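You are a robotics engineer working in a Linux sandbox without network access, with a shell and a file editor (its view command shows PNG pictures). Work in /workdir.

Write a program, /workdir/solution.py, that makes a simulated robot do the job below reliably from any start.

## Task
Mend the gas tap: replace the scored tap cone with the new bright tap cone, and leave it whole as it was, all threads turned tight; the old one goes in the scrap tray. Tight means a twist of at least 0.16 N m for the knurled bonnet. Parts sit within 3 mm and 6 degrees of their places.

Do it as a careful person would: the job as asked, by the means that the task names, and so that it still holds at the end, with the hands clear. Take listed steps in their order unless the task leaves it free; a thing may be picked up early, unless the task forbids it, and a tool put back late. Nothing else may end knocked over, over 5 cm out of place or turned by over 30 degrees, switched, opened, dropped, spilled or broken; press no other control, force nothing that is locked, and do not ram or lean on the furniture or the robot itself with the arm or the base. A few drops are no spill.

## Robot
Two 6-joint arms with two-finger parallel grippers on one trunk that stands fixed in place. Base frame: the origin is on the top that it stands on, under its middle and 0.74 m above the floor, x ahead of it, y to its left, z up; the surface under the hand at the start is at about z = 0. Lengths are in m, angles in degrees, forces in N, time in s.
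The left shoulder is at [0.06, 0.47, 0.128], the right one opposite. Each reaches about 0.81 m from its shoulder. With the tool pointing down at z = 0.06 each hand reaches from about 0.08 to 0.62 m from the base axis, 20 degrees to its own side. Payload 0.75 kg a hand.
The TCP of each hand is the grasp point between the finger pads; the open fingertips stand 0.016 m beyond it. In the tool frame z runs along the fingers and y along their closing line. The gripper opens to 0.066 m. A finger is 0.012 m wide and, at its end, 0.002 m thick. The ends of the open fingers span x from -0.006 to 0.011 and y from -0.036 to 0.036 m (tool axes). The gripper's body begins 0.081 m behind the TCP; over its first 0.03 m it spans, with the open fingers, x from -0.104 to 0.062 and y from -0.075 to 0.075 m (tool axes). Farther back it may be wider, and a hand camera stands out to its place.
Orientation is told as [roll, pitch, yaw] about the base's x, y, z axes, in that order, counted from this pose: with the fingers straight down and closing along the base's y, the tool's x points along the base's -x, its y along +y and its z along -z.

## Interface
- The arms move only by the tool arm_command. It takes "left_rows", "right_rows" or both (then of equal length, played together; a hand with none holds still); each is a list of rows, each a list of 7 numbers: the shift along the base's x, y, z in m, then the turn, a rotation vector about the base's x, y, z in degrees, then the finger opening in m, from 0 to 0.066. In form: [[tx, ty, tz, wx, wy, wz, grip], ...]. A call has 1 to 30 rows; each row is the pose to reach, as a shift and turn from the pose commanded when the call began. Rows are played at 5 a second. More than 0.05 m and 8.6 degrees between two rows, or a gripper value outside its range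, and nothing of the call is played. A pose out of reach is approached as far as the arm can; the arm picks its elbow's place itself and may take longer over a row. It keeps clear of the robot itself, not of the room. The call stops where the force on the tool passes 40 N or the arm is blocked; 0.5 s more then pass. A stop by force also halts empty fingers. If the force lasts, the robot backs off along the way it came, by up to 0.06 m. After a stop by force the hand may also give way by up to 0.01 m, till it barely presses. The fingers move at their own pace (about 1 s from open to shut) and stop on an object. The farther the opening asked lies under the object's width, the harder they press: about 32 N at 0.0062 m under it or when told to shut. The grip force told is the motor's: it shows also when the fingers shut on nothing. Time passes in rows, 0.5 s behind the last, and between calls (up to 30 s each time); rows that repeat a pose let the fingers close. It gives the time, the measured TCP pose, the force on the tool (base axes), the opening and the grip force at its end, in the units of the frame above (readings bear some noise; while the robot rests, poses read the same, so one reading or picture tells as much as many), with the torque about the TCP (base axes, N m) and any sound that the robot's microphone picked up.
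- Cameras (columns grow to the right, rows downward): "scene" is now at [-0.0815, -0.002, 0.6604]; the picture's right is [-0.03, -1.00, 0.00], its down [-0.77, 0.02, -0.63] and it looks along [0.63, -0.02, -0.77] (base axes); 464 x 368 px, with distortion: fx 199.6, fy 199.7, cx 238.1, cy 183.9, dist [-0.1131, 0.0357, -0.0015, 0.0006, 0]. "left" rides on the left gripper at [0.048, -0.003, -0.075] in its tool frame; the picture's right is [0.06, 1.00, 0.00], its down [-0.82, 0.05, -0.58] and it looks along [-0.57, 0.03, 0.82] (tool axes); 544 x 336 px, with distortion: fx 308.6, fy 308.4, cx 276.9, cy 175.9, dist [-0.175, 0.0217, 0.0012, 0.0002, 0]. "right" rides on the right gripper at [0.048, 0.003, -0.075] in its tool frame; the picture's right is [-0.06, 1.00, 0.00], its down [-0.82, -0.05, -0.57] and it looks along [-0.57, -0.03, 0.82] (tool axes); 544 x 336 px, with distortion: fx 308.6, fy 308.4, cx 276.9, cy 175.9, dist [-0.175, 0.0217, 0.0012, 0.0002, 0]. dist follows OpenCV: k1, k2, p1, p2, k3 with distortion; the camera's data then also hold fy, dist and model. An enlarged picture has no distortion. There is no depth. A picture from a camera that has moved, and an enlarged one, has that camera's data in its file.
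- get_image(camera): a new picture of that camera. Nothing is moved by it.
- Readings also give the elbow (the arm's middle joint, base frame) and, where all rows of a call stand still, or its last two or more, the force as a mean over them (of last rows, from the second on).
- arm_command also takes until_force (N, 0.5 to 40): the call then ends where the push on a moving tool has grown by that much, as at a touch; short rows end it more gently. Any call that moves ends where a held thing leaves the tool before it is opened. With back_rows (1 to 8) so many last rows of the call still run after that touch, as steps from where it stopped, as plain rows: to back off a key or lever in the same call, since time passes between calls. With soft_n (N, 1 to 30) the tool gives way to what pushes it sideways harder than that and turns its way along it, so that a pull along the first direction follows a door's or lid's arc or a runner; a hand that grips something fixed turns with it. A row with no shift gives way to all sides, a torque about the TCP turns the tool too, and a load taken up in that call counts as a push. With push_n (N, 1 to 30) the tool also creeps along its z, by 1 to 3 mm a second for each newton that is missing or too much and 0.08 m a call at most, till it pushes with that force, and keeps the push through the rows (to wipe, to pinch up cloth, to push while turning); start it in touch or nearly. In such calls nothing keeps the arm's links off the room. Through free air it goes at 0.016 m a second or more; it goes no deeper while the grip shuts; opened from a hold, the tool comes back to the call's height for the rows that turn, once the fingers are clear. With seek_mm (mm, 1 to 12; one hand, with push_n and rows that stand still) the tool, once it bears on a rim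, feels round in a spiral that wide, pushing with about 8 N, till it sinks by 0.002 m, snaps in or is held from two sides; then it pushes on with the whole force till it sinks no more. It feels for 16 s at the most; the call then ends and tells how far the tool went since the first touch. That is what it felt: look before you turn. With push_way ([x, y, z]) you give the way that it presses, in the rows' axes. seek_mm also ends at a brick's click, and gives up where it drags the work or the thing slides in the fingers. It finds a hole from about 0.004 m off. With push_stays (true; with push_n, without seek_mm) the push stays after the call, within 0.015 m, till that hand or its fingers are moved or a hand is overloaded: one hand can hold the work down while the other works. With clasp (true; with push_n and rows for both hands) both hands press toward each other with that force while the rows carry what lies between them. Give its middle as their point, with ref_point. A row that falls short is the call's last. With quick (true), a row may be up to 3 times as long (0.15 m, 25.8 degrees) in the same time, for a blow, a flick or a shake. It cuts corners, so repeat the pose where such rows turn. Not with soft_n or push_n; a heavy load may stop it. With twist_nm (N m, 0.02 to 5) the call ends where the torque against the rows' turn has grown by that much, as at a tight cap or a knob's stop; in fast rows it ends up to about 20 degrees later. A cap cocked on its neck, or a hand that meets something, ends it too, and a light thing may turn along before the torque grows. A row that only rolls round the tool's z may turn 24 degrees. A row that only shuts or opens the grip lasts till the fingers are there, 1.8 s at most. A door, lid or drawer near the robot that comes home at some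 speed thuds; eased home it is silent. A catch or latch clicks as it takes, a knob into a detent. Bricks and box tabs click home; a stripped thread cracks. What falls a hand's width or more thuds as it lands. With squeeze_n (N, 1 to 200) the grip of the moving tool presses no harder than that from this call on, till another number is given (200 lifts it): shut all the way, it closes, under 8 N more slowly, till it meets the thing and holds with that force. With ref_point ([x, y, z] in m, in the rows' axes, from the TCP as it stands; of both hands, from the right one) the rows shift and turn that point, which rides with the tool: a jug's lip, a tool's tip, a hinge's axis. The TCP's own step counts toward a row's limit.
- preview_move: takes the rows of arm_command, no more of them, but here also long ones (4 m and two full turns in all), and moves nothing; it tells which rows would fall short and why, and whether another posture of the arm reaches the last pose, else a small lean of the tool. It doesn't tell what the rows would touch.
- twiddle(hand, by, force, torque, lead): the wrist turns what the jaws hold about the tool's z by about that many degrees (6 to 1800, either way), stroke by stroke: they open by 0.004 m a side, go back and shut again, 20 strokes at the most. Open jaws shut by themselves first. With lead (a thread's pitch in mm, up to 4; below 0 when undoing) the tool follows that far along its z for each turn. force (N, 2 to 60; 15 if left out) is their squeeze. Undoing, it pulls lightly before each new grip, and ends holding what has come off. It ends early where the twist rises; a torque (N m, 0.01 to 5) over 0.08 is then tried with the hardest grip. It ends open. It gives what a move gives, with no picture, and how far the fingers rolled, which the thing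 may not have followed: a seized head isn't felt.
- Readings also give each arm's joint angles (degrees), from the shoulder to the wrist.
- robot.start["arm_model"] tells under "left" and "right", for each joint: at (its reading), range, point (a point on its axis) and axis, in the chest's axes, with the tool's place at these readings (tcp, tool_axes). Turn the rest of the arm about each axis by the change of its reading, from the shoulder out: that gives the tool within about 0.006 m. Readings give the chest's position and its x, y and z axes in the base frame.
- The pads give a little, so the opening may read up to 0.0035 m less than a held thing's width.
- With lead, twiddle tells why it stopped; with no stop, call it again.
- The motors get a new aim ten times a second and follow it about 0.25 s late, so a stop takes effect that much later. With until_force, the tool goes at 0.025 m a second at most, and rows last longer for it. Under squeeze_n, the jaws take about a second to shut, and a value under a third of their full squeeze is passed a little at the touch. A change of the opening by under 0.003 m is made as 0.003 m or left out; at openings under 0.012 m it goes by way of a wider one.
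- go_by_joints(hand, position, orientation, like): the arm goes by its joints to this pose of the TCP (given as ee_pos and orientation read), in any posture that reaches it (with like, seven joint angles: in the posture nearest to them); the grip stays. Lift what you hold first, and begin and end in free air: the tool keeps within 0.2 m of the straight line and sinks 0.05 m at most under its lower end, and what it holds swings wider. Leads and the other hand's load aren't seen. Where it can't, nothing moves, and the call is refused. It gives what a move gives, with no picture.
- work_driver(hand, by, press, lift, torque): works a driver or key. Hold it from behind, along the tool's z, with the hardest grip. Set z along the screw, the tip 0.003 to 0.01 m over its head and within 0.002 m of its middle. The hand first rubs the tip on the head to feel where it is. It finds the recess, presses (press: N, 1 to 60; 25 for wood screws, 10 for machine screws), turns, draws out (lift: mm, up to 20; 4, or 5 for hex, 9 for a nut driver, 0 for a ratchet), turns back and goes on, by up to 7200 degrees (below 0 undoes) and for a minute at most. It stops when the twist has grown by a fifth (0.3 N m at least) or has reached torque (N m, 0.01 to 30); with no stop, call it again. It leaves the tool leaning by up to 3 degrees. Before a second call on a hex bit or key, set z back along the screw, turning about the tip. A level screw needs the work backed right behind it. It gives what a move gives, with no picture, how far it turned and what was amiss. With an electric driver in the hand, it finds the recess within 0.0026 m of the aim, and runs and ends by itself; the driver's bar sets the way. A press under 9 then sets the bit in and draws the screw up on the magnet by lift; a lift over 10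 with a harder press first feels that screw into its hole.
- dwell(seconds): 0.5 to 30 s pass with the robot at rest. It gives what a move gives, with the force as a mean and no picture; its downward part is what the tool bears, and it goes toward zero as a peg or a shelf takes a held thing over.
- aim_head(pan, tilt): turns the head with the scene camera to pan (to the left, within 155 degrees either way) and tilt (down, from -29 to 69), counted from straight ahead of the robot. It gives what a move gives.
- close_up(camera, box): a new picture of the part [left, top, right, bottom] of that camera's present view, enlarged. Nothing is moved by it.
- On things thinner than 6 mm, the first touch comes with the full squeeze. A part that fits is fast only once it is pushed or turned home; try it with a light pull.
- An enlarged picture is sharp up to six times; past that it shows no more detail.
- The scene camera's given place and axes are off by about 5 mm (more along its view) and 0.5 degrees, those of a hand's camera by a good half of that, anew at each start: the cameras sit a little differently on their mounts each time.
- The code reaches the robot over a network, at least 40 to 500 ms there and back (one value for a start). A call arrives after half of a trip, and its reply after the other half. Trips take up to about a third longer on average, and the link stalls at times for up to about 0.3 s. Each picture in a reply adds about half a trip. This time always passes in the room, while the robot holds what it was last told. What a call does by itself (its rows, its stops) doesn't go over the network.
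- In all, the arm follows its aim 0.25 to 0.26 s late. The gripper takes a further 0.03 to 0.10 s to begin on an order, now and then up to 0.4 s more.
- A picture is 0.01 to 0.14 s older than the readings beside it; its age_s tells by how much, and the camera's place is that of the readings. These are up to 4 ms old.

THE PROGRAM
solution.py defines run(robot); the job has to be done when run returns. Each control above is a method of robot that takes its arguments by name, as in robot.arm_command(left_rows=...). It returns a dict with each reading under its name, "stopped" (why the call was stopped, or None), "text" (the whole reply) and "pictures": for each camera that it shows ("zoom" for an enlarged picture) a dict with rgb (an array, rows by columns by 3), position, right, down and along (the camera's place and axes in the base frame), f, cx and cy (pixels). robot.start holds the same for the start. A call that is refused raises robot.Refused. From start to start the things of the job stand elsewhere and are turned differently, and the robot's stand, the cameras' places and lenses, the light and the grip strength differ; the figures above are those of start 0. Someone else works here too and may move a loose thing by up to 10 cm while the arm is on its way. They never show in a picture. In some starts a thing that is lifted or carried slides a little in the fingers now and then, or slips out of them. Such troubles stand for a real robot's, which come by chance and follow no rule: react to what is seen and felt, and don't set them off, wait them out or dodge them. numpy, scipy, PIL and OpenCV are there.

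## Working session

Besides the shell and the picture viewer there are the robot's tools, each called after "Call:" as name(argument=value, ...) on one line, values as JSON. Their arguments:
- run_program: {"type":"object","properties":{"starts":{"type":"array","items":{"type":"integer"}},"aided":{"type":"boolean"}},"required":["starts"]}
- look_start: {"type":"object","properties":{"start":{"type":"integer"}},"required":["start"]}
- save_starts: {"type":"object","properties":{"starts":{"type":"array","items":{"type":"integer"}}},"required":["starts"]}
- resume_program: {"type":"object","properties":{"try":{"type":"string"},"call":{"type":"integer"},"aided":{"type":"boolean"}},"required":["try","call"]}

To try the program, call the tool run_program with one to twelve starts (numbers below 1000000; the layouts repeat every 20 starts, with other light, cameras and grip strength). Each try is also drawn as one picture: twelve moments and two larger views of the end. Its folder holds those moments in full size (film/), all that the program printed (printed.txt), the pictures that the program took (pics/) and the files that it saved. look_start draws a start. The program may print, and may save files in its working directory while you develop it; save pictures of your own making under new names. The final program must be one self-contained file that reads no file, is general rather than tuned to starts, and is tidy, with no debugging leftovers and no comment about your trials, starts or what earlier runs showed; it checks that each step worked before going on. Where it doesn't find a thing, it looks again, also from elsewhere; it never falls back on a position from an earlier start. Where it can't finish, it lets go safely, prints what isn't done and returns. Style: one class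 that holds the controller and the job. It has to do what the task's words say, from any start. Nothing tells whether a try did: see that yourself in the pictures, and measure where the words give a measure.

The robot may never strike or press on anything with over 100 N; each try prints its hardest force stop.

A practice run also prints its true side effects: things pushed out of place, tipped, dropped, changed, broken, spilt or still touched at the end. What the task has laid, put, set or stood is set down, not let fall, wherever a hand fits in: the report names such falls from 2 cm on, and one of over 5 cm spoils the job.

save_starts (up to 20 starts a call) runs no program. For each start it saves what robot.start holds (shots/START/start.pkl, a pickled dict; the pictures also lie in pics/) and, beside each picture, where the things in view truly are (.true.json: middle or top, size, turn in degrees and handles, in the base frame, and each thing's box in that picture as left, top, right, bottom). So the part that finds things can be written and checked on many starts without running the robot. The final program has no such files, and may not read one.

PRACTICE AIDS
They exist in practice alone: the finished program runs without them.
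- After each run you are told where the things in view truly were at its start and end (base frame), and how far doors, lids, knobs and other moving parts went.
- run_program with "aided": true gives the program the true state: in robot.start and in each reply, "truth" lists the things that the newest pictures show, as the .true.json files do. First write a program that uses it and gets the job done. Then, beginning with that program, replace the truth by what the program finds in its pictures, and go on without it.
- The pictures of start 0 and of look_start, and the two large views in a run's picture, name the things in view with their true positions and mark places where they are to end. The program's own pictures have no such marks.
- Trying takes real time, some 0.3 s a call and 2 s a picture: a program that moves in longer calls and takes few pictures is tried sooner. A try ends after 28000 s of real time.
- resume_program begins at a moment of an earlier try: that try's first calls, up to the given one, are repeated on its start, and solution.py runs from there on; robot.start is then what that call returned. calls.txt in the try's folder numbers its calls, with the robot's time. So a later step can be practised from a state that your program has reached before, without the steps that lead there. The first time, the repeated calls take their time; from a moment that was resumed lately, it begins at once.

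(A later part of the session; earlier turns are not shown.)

```bash
cd /workdir && cat src/40_job.py dev/rec.py dev/state.py dev/L.py last.sh
```

```text
    # ---------------------------------------------------------------- planning

    def stack_top(self):
        return max([NECK_TOP] + [part.seat + part.height for part in self.parts.values() if part.at == "tap"])

    def obstacles(self, part, place):
        """Boxes (centre, axes, half sides) that the hand has to clear with this part at this place."""
        level, top = np.eye(3), self.stack_top()
        boxes = [(np.zeros(3), level, (0.05, 0.05, 0.8)), (*self.tap, (*PLATE[:2], 0.042))]
        if apart(place, self.tap[0]) > 0.01:
            boxes.append((*self.tap, (0.02, 0.02, top)))
        if self.leaflet:
            boxes.append((*composed(self.leaflet, ((0.02, 0, 0), turn([0, LEAFLET_SLOPE, 0]))), (0.02, 0.23, 0.31)))
        if self.tray:
            for outward in circle(4):
                half = np.where(np.abs(outward) > 0.5, 0.007, TRAY)
                boxes.append((*composed(self.tray, (outward * (TRAY - 0.007), level)), half))
        for other in self.parts.values():
            if other is not part and other.at == "table" and other.place is not None:
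                middle = other.place + other.axes[:, 2] * other.height / 2
                boxes.append((middle, other.axes, (other.radius, other.radius, other.height / 2)))
        return boxes

    def grip_pose(self, part, place, yaw, lean):
        """The pose of the tool that pinches the part, standing at this place."""
        axes = tool_axes(yaw, lean)
        pinch = PINCH * (0, 0, 1) if part.name == "bonnet" else PINCH
        return place + part.pinch * UP - axes @ pinch, axes

    def best_yaw(self, arm, part, place, lean):
        """The (cost, yaw) that is best for taking or leaving the part at this place."""
        boxes, hand, best = self.obstacles(part, place), hand_points(self.opening(part)), (math.inf, 0.0)
        for twist in np.radians(np.arange(-120, 121, 15)):
            yaw = self.bearing(arm, place) + twist
            grip, axes = self.grip_pose(part, place, yaw, lean)
            over = np.r_[grip[:2], self.travel_height(grip[2] - place[2])]
            bend = min(self.elbow_bend(arm, point, axes) for point in (grip, over, self.lookout(place, yaw, lean)))
            room = min(box_distance(grip + hand @ axes.T, *box).min() for box in boxes)
            if bend > STRAIGHTEST_ELBOW and room > 0:
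                cost = abs(twist) * (0.5 + 2 * lean) + 4 * max(0, 0.55 - bend) + 200 * max(0, 0.02 - room)
                best = min(best, (cost, yaw))
        return best

    def plan(self, part, goals):
        """The cheapest way to bring a part to one of these places: arm, lean, both yaws and the place."""
        plans = []
        for arm in self.arms:
            for lean in LEANS:
                if lean and part.name == "bonnet" and min(apart([part.place, goals[0]], self.tap[0])) < 0.01:
                    continue
                cost, yaw = self.best_yaw(arm, part, part.place, lean)
                for goal in goals if cost < math.inf else []:
                    more, goal_yaw = self.best_yaw(arm, part, goal, lean)
                    total = cost + more + 5 * lean + (0 if arm is self.main else 1) + 20 * apart(goal, goals[0])
                    plans.append(SimpleNamespace(cost=total, arm=arm, lean=lean, yaw=yaw, goal=goal, goal_yaw=goal_yaw))
        return min((plan for plan in plans if plan.cost < math.inf), key=lambda plan: plan.cost, default=None)

    def free_spots(self, part):
        """Free places on the mat, the handiest first."""
        spots = self.free
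        cost = apart(spots, self.tap[0]) + 10 * np.maximum(0, 0.15 - apart(spots, self.tap[0]))
        cost += 5 * np.maximum(0, np.abs(apart(spots, self.main.shoulder) - 0.38) - 0.11)
        cost += 5 * np.maximum(0, 0.19 - apart(spots, 0))
        if self.leaflet:
            cost += 5 * np.maximum(0, 0.15 + (spots - self.leaflet[0]) @ self.leaflet[1][:, 0])
        for other in self.parts.values():
            if other is not part and other.at == "table" and other.place is not None:
                cost += 10 * np.maximum(0, 0.1 - apart(spots, other.place))
        chosen = []
        for spot in spots[np.argsort(cost)]:
            if len(chosen) < 3 and all(apart(spot, other) > 0.04 for other in chosen):
                chosen.append(spot)
        return chosen

    def tray_spots(self):
        if not self.find_tray(self.scene_view(TABLE, 0.4)):
            raise RuntimeError("the scrap tray was not found")
        shifts = [(0, 0, 0), (0.025, 0, 0), (-0.025, 0, 0)]
        return [self.tray[0] + self.tray[1] @ shift + TRAY_FLOOR * UP for shift in shifts]

    # ---------------------------------------------------------------- handling

    def opening(self, part):
        return min(part.width + 0.028, OPEN)

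    def lookout(self, place, yaw, lean):
        return self.viewpoint(place + 0.03 * UP, yaw, lean, 0.1, 0.05)

    def approach(self, arm, part, yaw, lean):
        """Bring the open fingers around a part; on the table, look at it again and again on the way."""
        loose = part.at == "table"
        arm.grip = OPEN
        if loose:
            expected = part.place
            self.travel(arm, self.lookout(part.place, yaw, lean), yaw, lean)
            if not self.sight(arm, part):
                self.search(part)
                return False
            if apart(part.place, expected) > 0.025:
                return False
        arm.grip = self.opening(part)
        self.travel(arm, self.grip_pose(part, part.place, yaw, lean)[0] + 0.035 * UP, yaw, lean)
        if not self.measure(arm, part) and loose:
            return False
        if self.slide(arm, self.grip_pose(part, part.place, yaw, lean)[0]):
            self.withdraw(arm)
            return False
        self.relax(arm)
        if not self.measure(arm, part) and loose:
            self.withdraw(arm)
            return False
        return True

    def shut_on(self, arm, part):
        self.set_grip(arm, 0, squeeze_n=12 if part.name == "spring" else 200)
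        return self.holds(arm, part)

    def lift(self, arm, part):
        """Lift the gripped part clear of what it stands on or in."""
        place, axes = self.true_pose(arm)
        origin, part_axes = within((place, axes), (part.place, part.axes))
        part.in_tool, was = (origin * (1, 0, 1), part_axes), part.at
        arm.held, part.at = part, "hand"
        rise = self.stack_top() + 0.008 - part.place[2] if was == "tap" else 0.012
        stopped = self.slide(arm, place + rise * UP, most=32 if part.name == "knob" else 14)
        return not stopped and self.check_hold(arm)

    def withdraw(self, arm):
        place = self.tcp(arm)
        self.slide(arm, place + 0.035 * UP, step=0.01)

    def let_go(self, arm, at):
        part = arm.held
        part.place, part.axes, part.at = self.held_pose(arm)[0], np.eye(3), at
        arm.held = None
        self.relax(arm)
        self.set_grip(arm, self.opening(part))

    def pose_for(self, arm, place, yaw):
        """The station at which the held part stands upright at this place."""
        origin, axes = arm.held.in_tool
        lean = math.atan2(-axes[0, 2], -axes[2, 2])
        return place - tool_axes(yaw, lean) @ origin, yaw, lean

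    def carry(self, arm, goal, yaw):
        """Bring the held part over a place."""
        floor = self.stack_top() if apart(goal, self.tap[0]) < 0.01 else goal[2] + 0.05
        stopped = self.travel(arm, *self.pose_for(arm, np.r_[goal[:2], floor + 0.012], yaw))
        return not stopped and self.check_hold(arm)

    def lower(self, arm, goal, yaw):
        """Lower the held part till it rests, and tell how far above its place it is."""
        self.slide(arm, self.pose_for(arm, goal + 0.003 * UP, yaw)[0])
        self.press(arm, 2)
        return self.held_pose(arm)[0][2] - goal[2]

    def spot_is_free(self, arm, spot, tint):
        view = self.look(arm)
        return share_of(view, tint, spot + grid(0.02, 0.02, 0, step=0.004)) > -1

    # ---------------------------------------------------------------- the bonnet's thread

    def regrip(self, arm, part, angle):
        """Let go of the bonnet, roll the wrist to this angle and take it again."""
        self.relax(arm)
        self.set_grip(arm, part.width + 0.013)
        self.roll(arm, angle)
        self.move(arm, (np.r_[self.tap[0][:2], self.tcp(arm)[2]], arm.yaw, 0.0))
        self.relax(arm)
        if not self.shut_on(arm, part):
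            raise RuntimeError("the bonnet could not be gripped")

    def unscrew(self, arm, part):
        for _ in range(4):
            self.regrip(arm, part, -STROKE)
            self.roll(arm, STROKE)
        part.place = self.tap[0] + (part.seat + THREAD_LENGTH) * UP

    def screw_on(self, arm, part):
        for _ in range(7):
            if self.roll(arm, -STROKE, step=12 * DEGREE, push_n=4, twist_nm=0.2):
                break
            self.regrip(arm, part, STROKE)
        if self.wrist(arm) < -STROKE + 20 * DEGREE:
            self.regrip(arm, part, 0.0)
        for _ in range(12):
            self.roll(arm, self.wrist(arm) - 2 * DEGREE)
            if self.reading[arm.side + "_moment"][2] > TIGHT:
                return True
        return False

    # ---------------------------------------------------------------- the job

    def transfer(self, part, to):
        """One try at bringing a part to the table, the tray or the tap."""
        if part.place is None and not self.search(part):
            raise RuntimeError(f"the {part.name} was not found")
        goals = {"table": lambda: self.free_spots(part), "tray": self.tray_spots,
                 "tap": lambda: [self.tap[0] + part.seat * UP]}[to]()
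        plan = self.plan(part, goals)
        if plan is None:
            raise RuntimeError(f"the {part.name} is out of reach")
        arm, threaded = plan.arm, part.name == "bonnet"
        if not arm.calibrated:
            self.calibrate(arm, plan.lean)
        if not self.approach(arm, part, plan.yaw, plan.lean):
            return False
        if threaded and part.at == "tap":
            self.unscrew(arm, part)
        elif not self.shut_on(arm, part):
            self.set_grip(arm, self.opening(part))
            self.withdraw(arm)
            return False
        if not self.lift(arm, part):
            return self.lost(arm, part)
        if threaded:
            self.roll(arm, 0.0)
        if not self.carry(arm, plan.goal, plan.goal_yaw):
            return self.lost(arm, part)
        if to != "tap":
            self.spot_is_free(arm, plan.goal, "mat")
        if threaded and to == "tap":
            self.roll(arm, STROKE)
            self.lower(arm, plan.goal + THREAD_LENGTH * UP, arm.yaw)
            self.screw_on(arm, part)
        else:
            self.lower(arm, plan.goal, plan.goal_yaw)
        if not self.holds(arm, part):
            return self.lost(arm, part)
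        if part.name == "knob" and to == "tap":
            self.heard = ""
            self.press(arm, 14, rows=8)
        self.let_go(arm, to)
        self.withdraw(arm)
        if threaded:
            self.roll(arm, 0.0)
        self.measure(arm, part)
        return True

    def lost(self, arm, part):
        part.at, part.place, arm.held = "table", self.held_pose(arm)[0] * FLAT, None
        self.set_grip(arm, OPEN)
        self.look(arm)
        if not self.search(part):
            raise RuntimeError(f"the {part.name} was dropped")
        return False

    def bring(self, name, to):
        for _ in range(6):
            if self.transfer(self.parts[name], to):
                return
        raise RuntimeError(f"the {name} could not be brought to the {to}")

    def mend(self):
        for arm in self.arms:
            self.take_aim(arm)
        self.survey()
        self.search(self.parts["new cone"])
        self.calibrate(self.main, 0.0)
        for name in ("knob", "bonnet", "spindle", "spring"):
            self.bring(name, "table")
        self.bring("old cone", "tray")
        for name in ("new cone", "spring", "spindle", "bonnet", "knob"):
            self.bring(name, "tap")
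        for arm in self.arms:
            self.park(arm)


# ---- development only
import pickle, sys, traceback, functools
np.set_printoptions(suppress=True, linewidth=200, precision=2)
NAMES = {'knob': 'tap knob', 'bonnet': 'knurled bonnet', 'spindle': 'tap spindle', 'spring': 'tap spring', 'old cone': 'scored tap cone', 'new cone': 'bright tap cone'}
D = SimpleNamespace(log=[], views=[], depth=0, truth={}, stack=[], job=None, last=None, tap=None, seen={}, states={}, base=0)
def log(*a): D.log.append('  ' * D.depth + ' '.join(str(x) for x in a))
class Rec:
    def __init__(s, robot):
        s.r = robot; s.start = robot.start; s.Refused = robot.Refused; s.log = [('start', {}, s.strip(robot.start))]; s.take(robot.start)
    def strip(s, r):
        r = dict(r); r['pictures'] = {k: {a: b for a, b in p.items() if a != 'rgb'} for k, p in r['pictures'].items()}; return r
    def take(s, r):
        D.last = r
        if r['pictures'] and 'truth' in r:
            D.truth = {t['name']: t for t in r['truth'] if 'centre' in t}; D.seen.update(D.truth)
            if D.tap is None and 'tap knob' in D.truth: D.tap = np.array(D.truth['tap knob']['centre']) * FLAT
    def __getattr__(s, name):
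        def f(**k):
            r = getattr(s.r, name)(**k); s.log.append((name, k, s.strip(r))); s.take(r)
            if r.get('stopped') or r.get('heard'): log('!! call', len(s.log) - 1, 't', r.get('clock'), r.get('stopped') or '', r.get('heard') or '')
            return r
        return f
def mm(p): return '(' + ','.join('%.1f' % (x * 1e3) for x in p) + ')'
def brief(x):
    if isinstance(x, SimpleNamespace):
        if hasattr(x, 'cost'): return 'plan %s c%.1f lean%.0f yaw%.0f>%.0f %s' % (x.arm.side, x.cost, x.lean / DEGREE, x.yaw / DEGREE, x.goal_yaw / DEGREE, mm(x.goal))
        if hasattr(x, 'support'): return 'fit %.2f/%d' % (x.support, x.count)
        return getattr(x, 'name', None) or getattr(x, 'side', 'view')[0]
    if isinstance(x, np.ndarray): return mm(x) if x.shape == (3,) else '[]'
    if isinstance(x, (list, tuple)): return '[' + ' '.join(brief(y) for y in x) + ']'
    if isinstance(x, (float, np.floating)): return '%.3g' % x
    return str(x)
def state(job, args):
    out = ''
    for a in args:
        if isinstance(a, SimpleNamespace) and hasattr(a, 'side'):
            r = job.reading; p, R = job.true_pose(a)
            out += ' | tcp %s tilt %.1f F %s Mz %.2f gap %.1f' % (mm(p), math.degrees(np.linalg.norm(R[:, 2] - tool_axes(a.yaw, a.lean)[:, 2])), [round(x) for x in r[a.side + '_wrist_force']], r[a.side + '_moment'][2], job.gap(a) * 1e3)
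    return out
def verdict(job, part):
    t = D.truth.get(NAMES[part.name])
    if t is None or D.tap is None or job.tap is None or part.place is None: return ''
    arm = [a for a in job.arms if a.held is part]
    p, R = job.held_pose(arm[0]) if arm else (part.place, part.axes)
    h = .013 if part.name == 'spring' else part.height
    return ' | truth-est %s tilt %s yaw %s' % (mm(np.array(t['centre']) - D.tap - (p + R[:, 2] * h / 2 - job.tap[0])), t['tilt'], t['yaw'])
def checkpoint(job):
    for v in [job.head] + [a.lens for a in job.arms]: v.image = v.clear = None; v.tints = {}
    D.states[len(job.robot.log) - 1 + D.base] = pickle.dumps(({k: x for k, x in vars(job).items() if k not in ('robot', 'reading')}, D.tap))
def wrap(name):
    f = getattr(TapRepair, name)
    def g(job, *a, **k):
        at = len(D.log); D.log.append(''); head = '  ' * D.depth + '%s[%d] %s' % (name, len(job.robot.log) + D.base, ' '.join(brief(x) for x in a)); D.log[at] = head + ' ...'
        if name in ('transfer', 'lower', 'approach', 'lift', 'lost', 'carry', 'screw_on', 'press'): checkpoint(job)
        D.depth += 1; D.stack.append((name, [x for x in a if hasattr(x, 'profile')] or [x.held for x in a if getattr(x, 'held', None)]))
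        try: r = f(job, *a, **k)
        finally: D.depth -= 1; ps = D.stack.pop()[1]
        D.log[at] = head + ' -> ' + brief(r) + (state(job, a) if name in STATE else '') + (verdict(job, ps[0]) if ps and name in JUDGE else '')
        if name.startswith('calibrate'): D.log[at] += ' ' + str(np.degrees(a[0].errors[:6])) + str(a[0].errors[[6, 7, 8, 12, 13]] * 1e3)
        if name == 'survey': D.log[at] += ' tap %s %.1f true %s tray %s leaf %s free %d main %s' % (mm(job.tap[0]), turn_vector(job.tap[1])[2] / DEGREE, brief(D.tap), brief(job.tray), brief(job.leaflet), len(job.free), job.main.side)
        if name == 'transfer': D.log[at] += ' t=%.0f' % job.reading['clock']
        return r
    setattr(TapRepair, name, g)
def wrap_view(name):
    f = getattr(TapRepair, name)
    def g(job, *a, **k):
        v = f(job, *a, **k); d = {k: x for k, x in vars(v).items() if k not in ('image', 'tints', 'clear')}
        d.update(call=len(job.robot.log) - 1, cam=list(D.last['pictures'])[0], truth=D.truth, tap=job.tap, true_tap=D.tap, stack=[n for n, _ in D.stack], top=job.stack_top())
        ps = [p[0] for _, p in D.stack if p]
        if ps: d['part'] = pickle.loads(pickle.dumps(ps[-1]))
        if name == 'look': d.update(gap=job.gap(a[0]), tool=job.true_pose(a[0], v.joints), side=a[0].side)
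        D.views.append(d); return v
    setattr(TapRepair, name, g)
def wrap_function(name):
    f = globals()[name]
    def g(*a, **k):
        D.stack.append((name, []))
        try: r = f(*a, **k)
        finally: D.stack.pop()
        if not any(n in ('spot_part', 'fit_part') for n, _ in D.stack): log('.' + name, brief(r))
        return r
    globals()[name] = g
STATE = {'slide', 'press', 'shut_on', 'let_go', 'lower', 'carry', 'roll', 'regrip', 'screw_on', 'unscrew'}
JUDGE = {'sight', 'measure', 'search', 'check_hold'}
for n in STATE | JUDGE | {'transfer', 'approach', 'lift', 'plan', 'survey', 'calibrate', 'calibrate_joints', 'calibrate_fingers', 'lost', 'find_tap', 'find_tray', 'spot_is_free'} | set(globals().get('MORE', ())):
    if hasattr(TapRepair, n): wrap(n)
for n in ('look', 'scene_view'): wrap_view(n)
for n in ('spot_part', 'fit_part', 'align', 'match'): wrap_function(n)
def run(robot):
    rec = Rec(robot)
    try:
        if 'STATE_BLOB' in globals():
            import base64, zlib; D.job = TapRepair.__new__(TapRepair); d, D.tap = pickle.loads(zlib.decompress(base64.b64decode(STATE_BLOB))); vars(D.job).update(d, robot=rec, reading=robot.start); D.base = STATE_CALL
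            if 'left_ee_pos' not in robot.start: D.job.call('dwell', seconds=0.5)
        else: D.job = TapRepair(rec)
        globals().get('experiment', TapRepair.mend)(D.job); print('done', D.job.reading['clock'])
    except Exception: log(traceback.format_exc()); print(traceback.format_exc()[-400:])
    finally:
        if type(robot).__name__ != 'Replay':
            pickle.dump(rec.log, open('calls.pkl', 'wb')); pickle.dump(D.states, open('states.pkl', 'wb')); pickle.dump(D.views, open('views.pkl', 'wb')); open('log.txt', 'w').write('\n'.join(D.log) + '\n')
# state.py FOLDER CALL -> writes dev/blob.py with the job's state after that call
import pickle,sys,base64,zlib
S=pickle.load(open(sys.argv[1]+'/states.pkl','rb')); c=int(sys.argv[2])
assert c in S, sorted(S)
open('/workdir/dev/blob.py','w').write('STATE_CALL = %d\nSTATE_BLOB = %r\n'%(c,base64.b64encode(zlib.compress(S[c]))))
import pickle,sys,glob,json,numpy as np,math,cv2
from types import SimpleNamespace
G={}; exec(''.join(open(f).read() for f in sorted(glob.glob('/workdir/src/*.py'))),G); globals().update(G)
np.set_printoptions(suppress=True,linewidth=200,precision=2)
def loadviews(f):
    out=[]
    for t,d in pickle.load(open(f,'rb')):
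        v=SimpleNamespace(**d); v.image=np.float32(v.image); v.tag=t; out.append(v)
    return out
def crop(v,pts,good=None,size=400,pad=14,flip=True,text='',centre=None):
    c=(pts.max(0)+pts.min(0))/2; h=(pts.max(0)-pts.min(0)).max()/2+pad; s=size/(2*h); sg=-1 if flip else 1
    M=np.array([[sg*s,0,size/2-sg*s*c[0]],[0,sg*s,size/2-sg*s*c[1]]])
    im=cv2.warpAffine(np.uint8(np.clip(v.image[...,::-1],0,255)),M,(size,size),flags=cv2.INTER_CUBIC)
    for k,p in enumerate(pts@M[:,:2].T+M[:,2]):
        cv2.circle(im,(int(p[0]*16),int(p[1]*16)),20,(255,0,255) if good is None or good[k] else (0,255,255),-1,cv2.LINE_AA,4)
    for i,t in enumerate(text.split('\n')): cv2.putText(im,t,(3,13+14*i),0,0.45,(0,255,255),1)
    return im
def sheet(ims,cols,f='/tmp/m.png'):
    h=max(i.shape[0] for i in ims);w=max(i.shape[1] for i in ims)
    W=np.zeros((h*((len(ims)+cols-1)//cols),w*cols,3),np.uint8)
    for k,i in enumerate(ims): W[h*(k//cols):h*(k//cols)+i.shape[0],w*(k%cols):w*(k%cols)+i.shape[1]]=i
    cv2.imwrite(f,W)
import json
from PIL import Image
NAMES = {'knob': 'tap knob', 'bonnet': 'knurled bonnet', 'spindle': 'tap spindle', 'spring': 'tap spring', 'old cone': 'scored tap cone', 'new cone': 'bright tap cone'}
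def views(folder,want=lambda v:True):
    out=[]; files=picfiles(folder)
    for d in pickle.load(open(folder+'/views.pkl','rb')):
        v=SimpleNamespace(**d); v.folder=folder; v.tag='%s#%d'%(folder.split('/')[-1].replace('_start','s'),v.call)
        if not want(v): continue
        v.rgb=np.array(Image.open(files[v.call]).convert('RGB'))
        v.image=cv2.GaussianBlur(np.float32(v.rgb),(0,0),0.8); v.clear=np.ones(v.image.shape[:2],np.float32); v.tints={}
        if hasattr(v,'gap'): cover_fingers(v,v.gap)
        out.append(v)
    return out
def newpart(name): return make_part(name,**PARTS[name])
def truepose(v,name):
    t=v.truth.get(NAMES[name])
    if t is None: return None
    h=.013 if name=='spring' else newpart(name).height
    return np.array(t['centre'])-h/2*UP-v.true_tap+v.tap[0],t['tilt'],t['yaw']
def pic(v,scale=1,text='',pts=(),flip=None):
    im=cv2.resize(v.rgb[...,::-1],None,fx=scale,fy=scale,interpolation=cv2.INTER_AREA if scale<1 else cv2.INTER_CUBIC)
    for P,c in pts:
        for p in (P+.5)*scale-.5: cv2.circle(im,(int(p[0]*16),int(p[1]*16)),18,c,-1,cv2.LINE_AA,4)
    if hasattr(v,'gap') if flip is None else flip: im=im[::-1,::-1].copy()
    for i,t in enumerate((v.tag+' '+text).split('\n')): cv2.putText(im,t,(3,13+14*i),0,0.45,(0,255,255),1)
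    return im
def picfiles(folder):
    calls=[i for i,(n,k,r) in enumerate(pickle.load(open(folder+'/calls.pkl','rb'))) if i and r['pictures']]
    fs=sorted((f for f in glob.glob(folder+'/pics/*.png') if not f.split('/')[-1].startswith('000_')),key=lambda f:int(f.split('/')[-1].split('_')[0]))
    return dict(zip(calls,fs[-len(calls):]))
#!/bin/bash
# last.sh START -> newest run folder of that start
ls -d /workdir/runs/*_start$1 | sort | tail -1
```

```bash
cd /workdir && ls runs | tail -20 && cat runs/026_start0/log.txt | cut -c1-220 | head -230
```

```text
020_start8
021_start8
022_start8
023_start3
023_start8
024_start3
024_start8
025_start0
025_start1
025_start5
026_start0
026_start1
026_start2
026_start9
027_start0
027_start1
028_start0
028_start1
028_start2
028_start9
survey[3]  -> None tap (334.6,51.9,0.0) 0.5 true (330.0,50.0,0.0) tray [(324.0,-207.0,0.0) []] leaf [(482.6,107.9,0.0) []] free 1795 main left
  find_tap[8] v -> True
    .match [0.41 (338.0,56.0,0.0) 0]
    .match [0.508 (338.0,50.0,0.0) 0]
    .align fit 0.72/105
  .match [0.907 (482.6,107.9,0.0) 0]
  find_tray[9] v -> True
    .match [0.766 (330.0,-204.0,0.0) 2.09]
    .match [0.867 (324.0,-207.0,0.0) 2.15]
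search[9] new cone -> True | truth-est (-1.5,-0.9,0.0) tilt 0 yaw -86.0
  .spot_part [[0.125 (266.1,-259.4,0.0)] [0.0994 (237.3,-216.2,-0.0)]]
  .spot_part [[0.0501 (344.1,117.6,0.0)]]
  .spot_part [[0.18 (299.2,261.4,0.0)] [0.163 (296.4,212.0,-0.0)] [0.119 (313.4,215.8,0.0)] [0.091 (315.6,263.8,0.0)]]
  .spot_part [[0.0342 (597.7,-112.9,0.0)]]
  .spot_part [[0.346 (426.1,35.8,0.0)] [0.262 (460.7,-91.4,0.0)] [0.214 (587.5,-105.3,-0.0)] [0.166 (479.7,-93.6,-0.0)] [0.164 (554.3,-101.8,-0.0)]]
  .spot_part [[0.174 (469.5,307.9,0.0)] [0.109 (444.1,250.5,-0.0)] [0.106 (593.3,350.7,0.0)] [0.103 (442.3,186.6,0.0)] [0.102 (536.7,331.4,-0.1)]]
calibrate[15] l 0 -> None [-0.12  0.14 -0.11 -1.31  0.32  3.51][-0.69  0.52  5.11  1.35  0.48]
  calibrate_fingers[17] l v -> True [0. 0. 0. 0. 0. 0.][-0.79  0.7   5.03  0.    0.  ]
    .align fit 1.00/72
    .align fit 1.00/72
  calibrate_joints[19] l v -> True [-0.6   0.03 -0.   -1.16  0.23  3.06][-0.79  0.68  5.03 -0.22 -0.85]
    .match [0.537 (322.1,44.4,0.0) 0.00811]
    .align fit 0.99/110
  calibrate_joints[21] l v -> True [-0.17  0.13 -0.12 -1.2   0.32  3.45][-0.72  0.59  5.09  1.71  0.9 ]
    .align fit 0.93/125
  calibrate_joints[23] l v -> True [-0.09  0.09 -0.06 -1.24  0.31  3.56][-0.7   0.58  5.1   2.06  0.72]
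    .align fit 1.00/94
  calibrate_joints[25] l v -> True [-0.08  0.14 -0.13 -1.31  0.34  3.56][-0.7   0.55  5.1   1.57  0.62]
    .align fit 1.00/110
  calibrate_joints[27] l v -> True [-0.12  0.14 -0.11 -1.31  0.32  3.51][-0.69  0.52  5.11  1.35  0.48]
    .align fit 1.00/101
transfer[27] knob table -> True t=92
  plan[27] knob [(230.0,160.0,0.0) (190.0,10.0,0.0) (200.0,120.0,0.0)] -> plan left c0.7 lean0 yaw-57>14 (230.0,160.0,0.0)
  approach[27] l knob -0.99 0 -> True
    measure[28] l knob -> True | truth-est (0.6,-0.7,0.8) tilt 0 yaw -90.0
      .fit_part fit 0.90/113
    slide[29] l (335.1,51.0,136.2) -> None | tcp (335.6,51.8,137.1) tilt 0.3 F [2, -4, 3] Mz 0.00 gap 66.0
    measure[36] l knob -> True | truth-est (0.6,-0.6,0.7) tilt 0 yaw -90.0
      .fit_part fit 0.83/104
  shut_on[37] l knob -> True | tcp (336.0,51.0,136.0) tilt 0.5 F [2, -3, -1] Mz -0.04 gap 34.2
  lift[38] l knob -> True
    slide[38] l (336.0,51.0,157.7) -> None | tcp (335.1,50.9,158.6) tilt 0.3 F [-7, 10, -4] Mz 0.01 gap 33.9
      !! call 39 t 54.1  pop
    check_hold[44] l -> True | truth-est (0.8,-2.1,1.1) tilt 1 yaw -89.0
  carry[45] l (230.0,160.0,0.0) 0.24 -> True | tcp (232.5,158.4,87.7) tilt 0.3 F [0, -1, 3] Mz -0.03 gap 33.9
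    check_hold[46] l -> True | truth-est (2.5,1.1,-0.0) tilt 0 yaw -19.0
  spot_is_free[47] l (230.0,160.0,0.0) mat -> True
  lower[48] l (230.0,160.0,0.0) 0.24 -> -0.0011 | tcp (232.5,160.5,19.6) tilt 0.2 F [1, -1, 10] Mz -0.01 gap 33.9
    slide[48] l (232.4,160.6,23.7) -> None | tcp (232.3,160.8,23.0) tilt 0.2 F [0, -1, 4] Mz -0.01 gap 33.9
    press[63] l 2 -> None | tcp (232.5,160.5,19.6) tilt 0.2 F [1, -1, 10] Mz -0.01 gap 33.9
  let_go[65] l table -> None | tcp (233.2,159.3,19.6) tilt 0.4 F [1, -4, 0] Mz -0.01 gap 63.9
  slide[67] l (233.2,159.3,54.6) -> None | tcp (233.4,158.7,54.6) tilt 0.2 F [0, 1, -5] Mz -0.07 gap 63.9
  measure[72] l knob -> True | truth-est (0.9,0.5,1.0) tilt 0 yaw -19.0
    .fit_part fit 0.94/119
transfer[73] bonnet table -> True t=224
  plan[73] bonnet [(190.0,10.0,0.0) (180.0,70.0,0.0) (130.0,140.0,0.0)] -> plan left c0.0 lean0 yaw-57>-74 (190.0,10.0,0.0)
  approach[73] l bonnet -0.99 0 -> True
    measure[74] l bonnet -> True | truth-est (0.6,-0.7,0.3) tilt 0 yaw -90.0
      .fit_part fit 0.73/91
    slide[75] l (333.9,52.6,87.2) -> None | tcp (333.8,53.2,87.2) tilt 0.2 F [-4, 5, 0] Mz 0.01 gap 63.9
    measure[82] l bonnet -> True | truth-est (0.8,-0.7,-0.1) tilt 0 yaw -90.0
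      .fit_part fit 0.76/96
  unscrew[83] l bonnet -> None | tcp (334.5,50.9,92.9) tilt 0.3 F [0, -1, 0] Mz 0.03 gap 38.1
    regrip[83] l bonnet -2.79 -> None | tcp (335.1,51.4,88.0) tilt 0.2 F [-2, 1, -1] Mz -0.13 gap 39.0
      roll[85] l -2.74 -> None | tcp (334.4,52.2,88.0) tilt 0.1 F [1, 0, -1] Mz -0.03 gap 53.1
      shut_on[88] l bonnet -> True | tcp (335.1,51.4,88.0) tilt 0.2 F [-2, 1, -1] Mz -0.13 gap 39.0
    roll[89] l 2.79 -> None | tcp (333.4,53.4,88.5) tilt 0.5 F [-2, 4, 4] Mz -0.05 gap 39.0
    roll[90] l 2.79 -> None | tcp (334.4,51.2,89.0) tilt 0.2 F [2, -4, 3] Mz -0.05 gap 38.7
    regrip[91] l bonnet -2.79 -> None | tcp (334.8,52.1,90.1) tilt 0.2 F [-5, 7, 1] Mz 0.00 gap 39.0
      roll[93] l -2.79 -> None | tcp (334.6,50.7,89.7) tilt 0.4 F [-1, 1, -1] Mz -0.01 gap 52.8
      roll[94] l -2.79 -> None | tcp (334.5,50.7,89.9) tilt 0.2 F [0, -1, 0] Mz 0.00 gap 52.8
      shut_on[97] l bonnet -> True | tcp (334.8,52.1,90.1) tilt 0.2 F [-5, 7, 1] Mz 0.00 gap 39.0
    roll[98] l 2.79 -> None | tcp (333.3,53.2,90.5) tilt 0.5 F [-3, 5, 1] Mz -0.04 gap 38.1
    roll[99] l 2.79 -> None | tcp (334.1,51.4,91.0) tilt 0.1 F [-1, 0, 1] Mz -0.05 gap 38.1
    regrip[100] l bonnet -2.79 -> None | tcp (334.8,51.8,91.0) tilt 0.3 F [0, -1, -1] Mz -0.02 gap 39.0
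      roll[102] l -2.79 -> None | tcp (334.5,51.3,91.5) tilt 0.2 F [-2, 3, -2] Mz 0.00 gap 53.1
      roll[103] l -2.79 -> None | tcp (335.0,50.8,91.7) tilt 0.4 F [3, -5, 1] Mz -0.01 gap 53.1
      shut_on[106] l bonnet -> True | tcp (334.8,51.8,91.0) tilt 0.3 F [0, -1, -1] Mz -0.02 gap 39.0
    roll[107] l 2.79 -> None | tcp (333.6,53.2,91.5) tilt 0.5 F [-4, 4, 5] Mz -0.03 gap 38.7
    roll[108] l 2.79 -> None | tcp (334.0,51.3,92.1) tilt 0.1 F [-1, 0, 0] Mz -0.06 gap 38.7
    regrip[109] l bonnet -2.79 -> None | tcp (335.2,51.8,92.4) tilt 0.1 F [0, 0, 0] Mz 0.01 gap 38.7
      roll[111] l -2.79 -> None | tcp (334.1,51.2,92.6) tilt 0.2 F [-2, 3, -2] Mz 0.01 gap 52.8
      roll[112] l -2.79 -> None | tcp (334.2,50.5,92.5) tilt 0.4 F [-1, 2, -2] Mz 0.00 gap 52.8
      shut_on[115] l bonnet -> True | tcp (335.2,51.8,92.4) tilt 0.1 F [0, 0, 0] Mz 0.01 gap 38.7
    roll[116] l 2.79 -> None | tcp (333.0,53.8,92.3) tilt 0.7 F [-5, 8, 1] Mz -0.01 gap 38.1
    roll[117] l 2.79 -> None | tcp (334.5,50.9,92.9) tilt 0.3 F [0, -1, 0] Mz 0.03 gap 38.1
  lift[118] l bonnet -> True
    slide[118] l (334.5,50.9,165.4) -> None | tcp (334.5,51.7,168.1) tilt 0.4 F [-7, 11, -5] Mz 0.00 gap 38.1
    check_hold[134] l -> True | truth-est (0.3,0.3,0.8) tilt 0 yaw 91.0
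  roll[135] l -2.78 -> None | tcp (335.0,50.4,168.9) tilt 0.3 F [-6, 10, -5] Mz 0.03 gap 38.1
  carry[136] l (190.0,10.0,0.0) -1.3 -> True | tcp (190.0,10.9,94.5) tilt 0.2 F [0, -1, 3] Mz 0.04 gap 38.1
    check_hold[137] l -> True | truth-est (0.3,-0.0,-0.6) tilt 1 yaw -89.0
  spot_is_free[138] l (190.0,10.0,0.0) mat -> True
  lower[139] l (190.0,10.0,0.0) -1.3 -> -0.000363 | tcp (190.0,10.3,28.0) tilt 0.3 F [0, 1, 8] Mz -0.02 gap 38.1
    slide[139] l (189.7,10.9,31.4) -> None | tcp (189.9,10.9,31.7) tilt 0.1 F [0, -3, 2] Mz 0.01 gap 38.1
    press[153] l 2 -> None | tcp (190.0,10.3,28.0) tilt 0.3 F [0, 1, 8] Mz -0.02 gap 38.1
  let_go[155] l table -> None | tcp (190.1,9.9,28.1) tilt 0.4 F [2, -4, -1] Mz -0.03 gap 66.0
  slide[157] l (190.1,9.9,63.1) -> None | tcp (190.1,10.0,63.2) tilt 0.1 F [0, -1, -5] Mz 0.03 gap 66.0
  roll[163] l 0.0588 -> None | tcp (190.7,10.0,64.2) tilt 0.1 F [1, 0, -4] Mz -0.01 gap 66.0
  measure[164] l bonnet -> True | truth-est (1.0,0.6,-0.2) tilt 0 yaw -89.0
    .fit_part fit 0.81/102
transfer[165] spindle table -> True t=276
  plan[165] spindle [(130.0,140.0,0.0) (250.0,260.0,0.0) (150.0,100.0,0.0)] -> plan left c0.0 lean0 yaw-57>-78 (130.0,140.0,0.0)
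  approach[165] l spindle -0.99 0 -> True
    measure[166] l spindle -> True | truth-est (0.1,-0.8,0.6) tilt 0 yaw -90.0
      .fit_part fit 0.76/76
    slide[167] l (335.6,51.1,119.4) -> None | tcp (336.8,50.9,119.4) tilt 0.1 F [-1, 1, 1] Mz 0.02 gap 36.0
    measure[175] l spindle -> True | truth-est (0.2,-1.1,0.9) tilt 0 yaw -90.0
      .fit_part fit 0.84/83
  shut_on[176] l spindle -> True | tcp (337.8,49.8,120.9) tilt 0.6 F [0, -1, 0] Mz 0.00 gap 6.6
  lift[177] l spindle -> True
    slide[177] l (337.8,49.8,138.8) -> None | tcp (337.6,50.1,139.0) tilt 0.2 F [0, 1, -4] Mz -0.02 gap 6.6
    check_hold[182] l -> True | truth-est (0.6,-1.2,1.7) tilt 1 yaw -90.0
  carry[183] l (130.0,140.0,0.0) -1.36 -> True | tcp (129.9,134.2,103.6) tilt 0.4 F [1, -1, 3] Mz 0.00 gap 6.6
    check_hold[184] l -> True | truth-est (1.6,2.3,0.2) tilt 0 yaw -111.0
  spot_is_free[185] l (130.0,140.0,0.0) mat -> True
  lower[186] l (130.0,140.0,0.0) -1.36 -> 1.2e-06 | tcp (130.9,135.5,38.8) tilt 0.2 F [0, -1, 3] Mz -0.04 gap 6.6
    slide[186] l (131.0,135.5,41.8) -> None | tcp (130.5,135.3,42.1) tilt 0.2 F [0, -2, 3] Mz 0.02 gap 6.6
    press[199] l 2 -> None | tcp (130.9,135.5,38.8) tilt 0.2 F [0, -1, 3] Mz -0.04 gap 6.6
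  let_go[201] l table -> None | tcp (131.4,134.7,38.9) tilt 0.4 F [-1, -2, 0] Mz 0.00 gap 35.4
  slide[203] l (131.4,134.7,73.9) -> None | tcp (131.5,134.8,74.4) tilt 0.1 F [0, 1, -5] Mz 0.03 gap 35.4
  measure[208] l spindle -> True | truth-est (1.4,1.9,0.2) tilt 0 yaw -112.0
    .fit_part fit 0.80/79
transfer[209] spring table -> True t=335
  plan[209] spring [(250.0,260.0,0.0) (290.0,330.0,0.0) (330.0,340.0,0.0)] -> plan left c0.0 lean0 yaw-57>-48 (250.0,260.0,0.0)
  approach[209] l spring -0.99 0 -> True
    measure[210] l spring -> False | truth-est (0.0,0.0,0.5) tilt 0 yaw -90.0
      .fit_part fit 0.54/28
    slide[211] l (335.7,50.3,89.0) -> None | tcp (335.3,50.7,86.5) tilt 0.2 F [6, -10, 0] Mz -0.03 gap 44.4
    measure[218] l spring -> True | truth-est (-0.8,1.0,0.8) tilt 0 yaw -90.0
      .fit_part fit 0.56/29
  shut_on[219] l spring -> True | tcp (335.7,50.5,87.0) tilt 0.1 F [0, 1, 0] Mz -0.01 gap 16.5
  lift[220] l spring -> True
    slide[220] l (335.7,50.5,117.3) -> None | tcp (336.0,50.2,117.7) tilt 0.1 F [2, -2, -3] Mz 0.03 gap 16.5
    check_hold[228] l -> True | truth-est (-1.2,1.4,1.1) tilt 0 yaw -90.0
  carry[229] l (250.0,260.0,0.0) -0.835 -> True | tcp (248.0,259.8,82.8) tilt 0.1 F [0, -1, 4] Mz -0.02 gap 16.5
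    check_hold[230] l -> True | truth-est (0.9,1.8,0.0) tilt 0 yaw -81.0
  spot_is_free[231] l (250.0,260.0,0.0) mat -> True
  lower[232] l (250.0,260.0,0.0) -0.835 -> -0.000718 | tcp (250.2,259.4,16.6) tilt 0.4 F [0, -1, 6] Mz -0.03 gap 16.5
    slide[232] l (250.4,259.6,20.3) -> None | tcp (250.7,259.8,20.0) tilt 0.2 F [2, -1, 4] Mz -0.01 gap 16.5
    press[246] l 2 -> None | tcp (250.2,259.4,16.6) tilt 0.4 F [0, -1, 6] Mz -0.03 gap 16.5
  let_go[248] l table -> None | tcp (249.8,258.6,16.7) tilt 0.5 F [1, -2, -2] Mz 0.02 gap 44.4
  slide[250] l (249.8,258.6,51.7) -> None | tcp (249.7,258.3,50.5) tilt 0.1 F [-2, 1, -6] Mz -0.01 gap 44.4
  measure[255] l spring -> True | truth-est (1.4,0.9,1.0) tilt 0 yaw -80.0
    .fit_part fit 0.71/37
transfer[256] old cone tray -> True t=420
  find_tray[258] v -> True
    .match [0.769 (330.0,-204.0,0.0) 2.09]
    .match [0.882 (321.0,-207.0,0.0) 2.15]
  plan[258] old cone [(321.0,-207.0,6.0) (307.4,-186.0,6.0) (334.6,-228.0,6.0)] -> plan right c2.5 lean12 yaw62>45 (321.0,-207.0,6.0)
  calibrate[258] r 0.209 -> None [ 1.52  0.33  0.3  -5.52 -1.19  1.61][-4.88  2.   -1.32  0.77  3.5 ]
    calibrate_fingers[260] r v -> True [0. 0. 0. 0. 0. 0.][-4.59  1.73 -1.09  0.    0.  ]
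      .align fit 1.00/72
      .align fit 1.00/72
    calibrate_joints[262] r v -> True [ 0.84  0.36 -0.13 -5.27 -0.13  0.88][-4.61  1.79 -1.1  -1.59  8.16]
      .match [0.608 (314.6,49.4,0.0) -0.0443]
      .align fit 0.99/104
    calibrate_joints[264] r v -> True [ 1.15  0.72 -0.23 -5.65 -1.02  1.3 ][-4.75  1.84 -1.21 -3.81  3.42]
      .align fit 0.96/110
    calibrate_joints[266] r v -> True [ 1.35  0.43  0.16 -5.51 -1.16  1.43][-4.85  2.04 -1.29 -0.82  3.79]
      .align fit 0.96/95
    calibrate_joints[268] r v -> True [ 1.38  0.37  0.27 -5.5  -1.22  1.46][-4.85  2.04 -1.29 -0.35  3.74]
      .align fit 0.98/90
    calibrate_joints[270] r v -> True [ 1.52  0.33  0.3  -5.52 -1.19  1.61][-4.88  2.   -1.32  0.77  3.5 ]
      .align fit 0.99/93
  approach[270] r old cone 1.09 0.209 -> True
    measure[271] r old cone -> True | truth-est (0.1,1.2,-0.1) tilt 0 yaw -90.0
      .fit_part fit 0.69/57
    slide[272] r (334.6,51.0,93.3) -> None | tcp (334.6,51.8,93.3) tilt 0.1 F [-1, -3, 1] Mz -0.01 gap 39.0
    measure[283] r old cone -> True | truth-est (0.7,1.1,0.3) tilt 0 yaw -90.0
      .fit_part fit 0.81/67
  shut_on[284] r old cone -> True | tcp (333.8,51.5,93.0) tilt 0.2 F [2, 4, 0] Mz 0.05 gap 9.9
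  lift[285] r old cone -> True
    slide[285] r (333.8,51.5,124.3) -> None | tcp (333.6,52.3,124.9) tilt 0.4 F [-7, -13, -5] Mz -0.01 gap 9.9
    check_hold[293] r -> True | truth-est (0.2,1.9,0.3) tilt 1 yaw -89.0
  carry[294] r (321.0,-207.0,6.0) 0.789 -> True | tcp (320.8,-205.3,122.8) tilt 0.6 F [0, 1, 2] Mz 0.00 gap 9.9
    check_hold[295] r -> True | truth-est (0.1,2.3,-0.6) tilt 0 yaw -107.0
  spot_is_free[296] r (321.0,-207.0,6.0) mat -> True
  lower[297] r (321.0,-207.0,6.0) 0.789 -> -0.00134 | tcp (320.7,-206.7,53.9) tilt 0.2 F [1, 0, 6] Mz 0.01 gap 9.9
    slide[297] r (321.4,-206.6,58.3) -> None | tcp (320.8,-206.6,58.2) tilt 0.1 F [1, 1, 4] Mz -0.01 gap 9.9
    press[312] r 2 -> None | tcp (320.7,-206.7,53.9) tilt 0.2 F [1, 0, 6] Mz 0.01 gap 9.9
  let_go[314] r tray -> None | tcp (322.0,-206.4,54.2) tilt 0.3 F [0, 1, -2] Mz -0.01 gap 38.7
  slide[316] r (322.0,-206.4,89.2) -> None | tcp (321.7,-205.8,89.7) tilt 0.1 F [-2, -1, -5] Mz -0.03 gap 38.7
  measure[321] r old cone -> True | truth-est (1.0,2.6,0.7) tilt 0 yaw -106.0
    .fit_part fit 0.76/64
transfer[322] new cone tap -> False t=451
  plan[322] new cone [(334.6,51.9,44.0)] -> plan left c1.8 lean12 yaw-5>-57 (334.6,51.9,44.0)
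  approach[322] l new cone -0.0849 0.209 -> True
    sight[324] l new cone -> True | truth-est (0.1,-1.3,0.1) tilt 0 yaw -86.0
      .spot_part [[0.646 (424.4,36.2,-0.1)] [0.112 (426.6,-20.3,0.0)] [0.0985 (404.4,44.3,0.0)] [0.0932 (429.2,94.3,-0.0)] [0.0823 (450.0,9.1,0.1)]]
    measure[326] l new cone -> True | truth-est (-0.4,-1.5,0.3) tilt 0 yaw -86.0
      .fit_part fit 0.75/63
    slide[327] l (425.3,36.4,48.9) -> None | tcp (425.0,38.4,43.1) tilt 0.4 F [8, -12, 0] Mz 0.03 gap 39.0
    measure[334] l new cone -> True | truth-est (-0.4,-1.7,0.4) tilt 0 yaw -86.0
      .fit_part fit 0.75/63
  shut_on[335] l new cone -> False | tcp (425.8,38.5,42.1) tilt 0.1 F [5, -6, 0] Mz 0.03 gap 20.4
  slide[337] l (425.8,38.7,77.1) -> None | tcp (425.8,38.3,76.9) tilt 0.1 F [0, 1, -4] Mz -0.01 gap 39.3
transfer[343] new cone tap -> True t=503
  plan[343] new cone [(334.6,51.9,44.0)] -> plan left c1.8 lean12 yaw-5>-57 (334.6,51.9,44.0)
  approach[343] l new cone -0.0855 0.209 -> True
    sight[344] l new cone -> True | truth-est (0.1,-1.6,0.0) tilt 0 yaw -83.0
      .spot_part [[0.646 (424.5,37.6,-0.0)] [0.0966 (431.9,95.8,0.0)] [0.0915 (405.0,43.2,-0.0)] [0.0857 (429.4,-22.5,0.0)]]
    measure[346] l new cone -> True | truth-est (0.1,-2.1,-0.2) tilt 0 yaw -83.0
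      .fit_part fit 0.74/62
    slide[347] l (424.8,38.0,49.5) -> None | tcp (424.2,37.8,49.4) tilt 0.0 F [2, -3, 4] Mz 0.00 gap 39.0
    measure[356] l new cone -> True | truth-est (0.2,-2.0,0.2) tilt 0 yaw -83.0
      .fit_part fit 0.80/67
  shut_on[357] l new cone -> True | tcp (424.0,37.6,49.2) tilt 0.3 F [-2, 3, 1] Mz -0.05 gap 9.9
  lift[358] l new cone -> True
    slide[358] l (424.0,37.6,61.2) -> None | tcp (424.4,37.4,63.2) tilt 0.1 F [-1, 4, -6] Mz -0.03 gap 9.9
    check_hold[365] l -> True | truth-est (-0.3,-1.4,0.3) tilt 1 yaw -83.0
  carry[366] l (334.6,51.9,44.0) -0.99 -> True | tcp (334.6,54.9,132.3) tilt 0.4 F [6, -9, 0] Mz 0.02 gap 9.9
    check_hold[367] l -> True | truth-est (0.6,-0.8,0.1) tilt 1 yaw -135.0
  lower[368] l (334.6,51.9,44.0) -0.99 -> -0.000305 | tcp (334.1,51.8,93.2) tilt 0.3 F [-1, 2, 9] Mz 0.00 gap 9.9
    slide[368] l (334.4,52.2,96.5) -> None | tcp (334.6,51.9,96.8) tilt 0.2 F [1, -2, 3] Mz -0.02 gap 9.9
    press[377] l 2 -> None | tcp (334.1,51.8,93.2) tilt 0.3 F [-1, 2, 9] Mz 0.00 gap 9.9
  let_go[379] l tap -> None | tcp (334.2,50.5,93.9) tilt 0.3 F [3, -4, 1] Mz 0.02 gap 38.7
  slide[381] l (334.2,50.5,128.9) -> None | tcp (335.0,50.4,128.7) tilt 0.1 F [1, -1, -4] Mz 0.01 gap 38.7
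  measure[387] l new cone -> True | truth-est (0.5,-0.7,-0.5) tilt 0 yaw -135.0
    .fit_part fit 0.78/65
transfer[388] spring tap -> False t=511
  plan[388] spring [(334.6,51.9,70.0)] -> plan left c0.0 lean0 yaw-48>-57 (334.6,51.9,70.0)
  approach[388] l spring -0.838 0 -> False
    sight[389] l spring -> True | truth-est (0.6,1.3,0.5) tilt 0 yaw -80.0
      .spot_part [[0.703 (249.9,259.6,-0.0)] [0.206 (376.4,120.9,-0.0)] [0.168 (306.4,275.8,-0.1)] [0.146 (312.7,227.1,0.0)]]
    measure[391] l spring -> False | truth-est (0.6,1.3,0.5) tilt 0 yaw -80.0
      .fit_part fit 0.42/22
transfer[392] spring tap -> True t=560
  plan[392] spring [(334.6,51.9,70.0)] -> plan left c0.0 lean0 yaw-48>-57 (334.6,51.9,70.0)
  approach[392] l spring -0.836 0 -> True
```

```bash
cd /workdir && cat dev/lay.py && python3 dev/lay.py; ls runs/026_start0; cat runs/026_start0/printed.txt
```

```text
import json,pickle,glob,numpy as np
L={}
for s in range(20):
    th={}
    for f in glob.glob(f'shots/{s}/pics/*.true.json'):
        for t in json.load(open(f))['things']:
            if 'centre' in t: th[t['name']]=t
    L[s]=th
if __name__=='__main__':
  for s,th in L.items():
    g=lambda n:(np.round(th[n]['centre'][:2],3).tolist(),th[n]['yaw']) if n in th else None
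    print(s,'tap',g('tap knob'),'cone',g('bright tap cone'),'tray',g('scrap tray'),'leaf',g('leaflet'))
  print(L[0]['leaflet'])
0 tap ([0.33, 0.05], -90.0) cone ([0.42, 0.033], -86.0) tray ([0.313, -0.21], -57.0) leaf ([0.564, 0.106], -92.0)
1 tap ([0.38, -0.1], -90.0) cone ([0.51, -0.07], -59.0) tray ([0.401, -0.329], -80.0) leaf ([0.663, -0.11], -87.0)
2 tap ([0.28, -0.05], -90.0) cone ([0.312, 0.092], 94.0) tray ([0.317, -0.316], -85.0) leaf ([0.536, -0.022], -82.0)
3 tap ([0.38, -0.05], -90.0) cone ([0.373, 0.054], 85.0) tray ([0.288, -0.277], -57.0) leaf ([0.576, -0.103], -88.0)
4 tap ([0.38, -0.05], -90.0) cone ([0.366, 0.054], 105.0) tray ([0.392, -0.272], -106.0) leaf ([0.631, -0.125], -102.0)
5 tap ([0.28, 0.05], -90.0) cone ([0.153, 0.115], -49.0) tray ([0.368, -0.211], -90.0) leaf ([0.46, 0.15], -94.0)
6 tap ([0.28, 0.05], -90.0) cone ([0.386, 0.105], 70.0) tray ([0.15, -0.174], -99.0) leaf ([0.547, -0.077], -96.0)
7 tap ([0.33, 0.1], -90.0) cone ([0.237, 0.211], 154.0) tray ([0.2, -0.01], -74.0) leaf ([0.542, 0.187], -106.0)
8 tap ([0.38, 0.05], -90.0) cone ([0.444, 0.187], 90.0) tray ([0.246, -0.146], -117.0) leaf ([0.632, 0.149], -90.0)
9 tap ([0.33, 0.0], -90.0) cone ([0.212, 0.16], 60.0) tray ([0.316, -0.194], -97.0) leaf ([0.605, 0.013], -92.0)
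10 tap ([0.33, 0.0], -90.0) cone ([0.235, 0.088], -87.0) tray ([0.303, -0.182], -104.0) leaf ([0.587, 0.095], -75.0)
11 tap ([0.33, 0.1], -90.0) cone ([0.3, 0.213], -4.0) tray ([0.191, -0.118], -102.0) leaf ([0.57, 0.077], -77.0)
12 tap ([0.38, -0.05], -90.0) cone ([0.396, 0.056], 7.0) tray ([0.271, -0.241], -112.0) leaf ([0.63, -0.082], -104.0)
13 tap ([0.38, -0.1], -90.0) cone ([0.246, 0.016], -70.0) tray ([0.261, -0.305], -124.0) leaf ([0.617, -0.195], -73.0)
14 tap ([0.38, -0.1], -90.0) cone ([0.228, -0.079], -78.0) tray ([0.324, -0.295], -108.0) leaf ([0.661, 0.016], -80.0)
15 tap ([0.33, -0.05], -90.0) cone ([0.371, 0.213], -53.0) tray ([0.203, -0.16], -73.0) leaf ([0.565, 0.013], -73.0)
16 tap ([0.33, -0.05], -90.0) cone ([0.285, 0.074], -163.0) tray ([0.302, -0.336], -103.0) leaf ([0.552, -0.076], -90.0)
17 tap ([0.33, 0.1], -90.0) cone ([0.297, 0.205], -77.0) tray ([0.279, -0.177], -101.0) leaf ([0.568, 0.002], -79.0)
18 tap ([0.38, 0.05], -90.0) cone ([0.445, 0.34], -137.0) tray ([0.434, -0.228], -88.0) leaf ([0.636, 0.05], -84.0)
19 tap ([0.28, -0.05], -90.0) cone ([0.384, 0.11], 26.0) tray ([0.183, -0.295], -125.0) leaf ([0.548, 0.068], -101.0)
{'name': 'leaflet', 'centre': [0.564, 0.106, 0.133], 'size': [0.42, 0.193, 0.265], 'yaw': -92.0, 'tilt': 0, 'foot_top_z': [0.0, 0.265], 'box': [68, 154, 411, 394]}
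calls.pkl
calls.txt
film
film.png
log.txt
pics
printed.txt
solution.py
views.pkl
done 801.5
```

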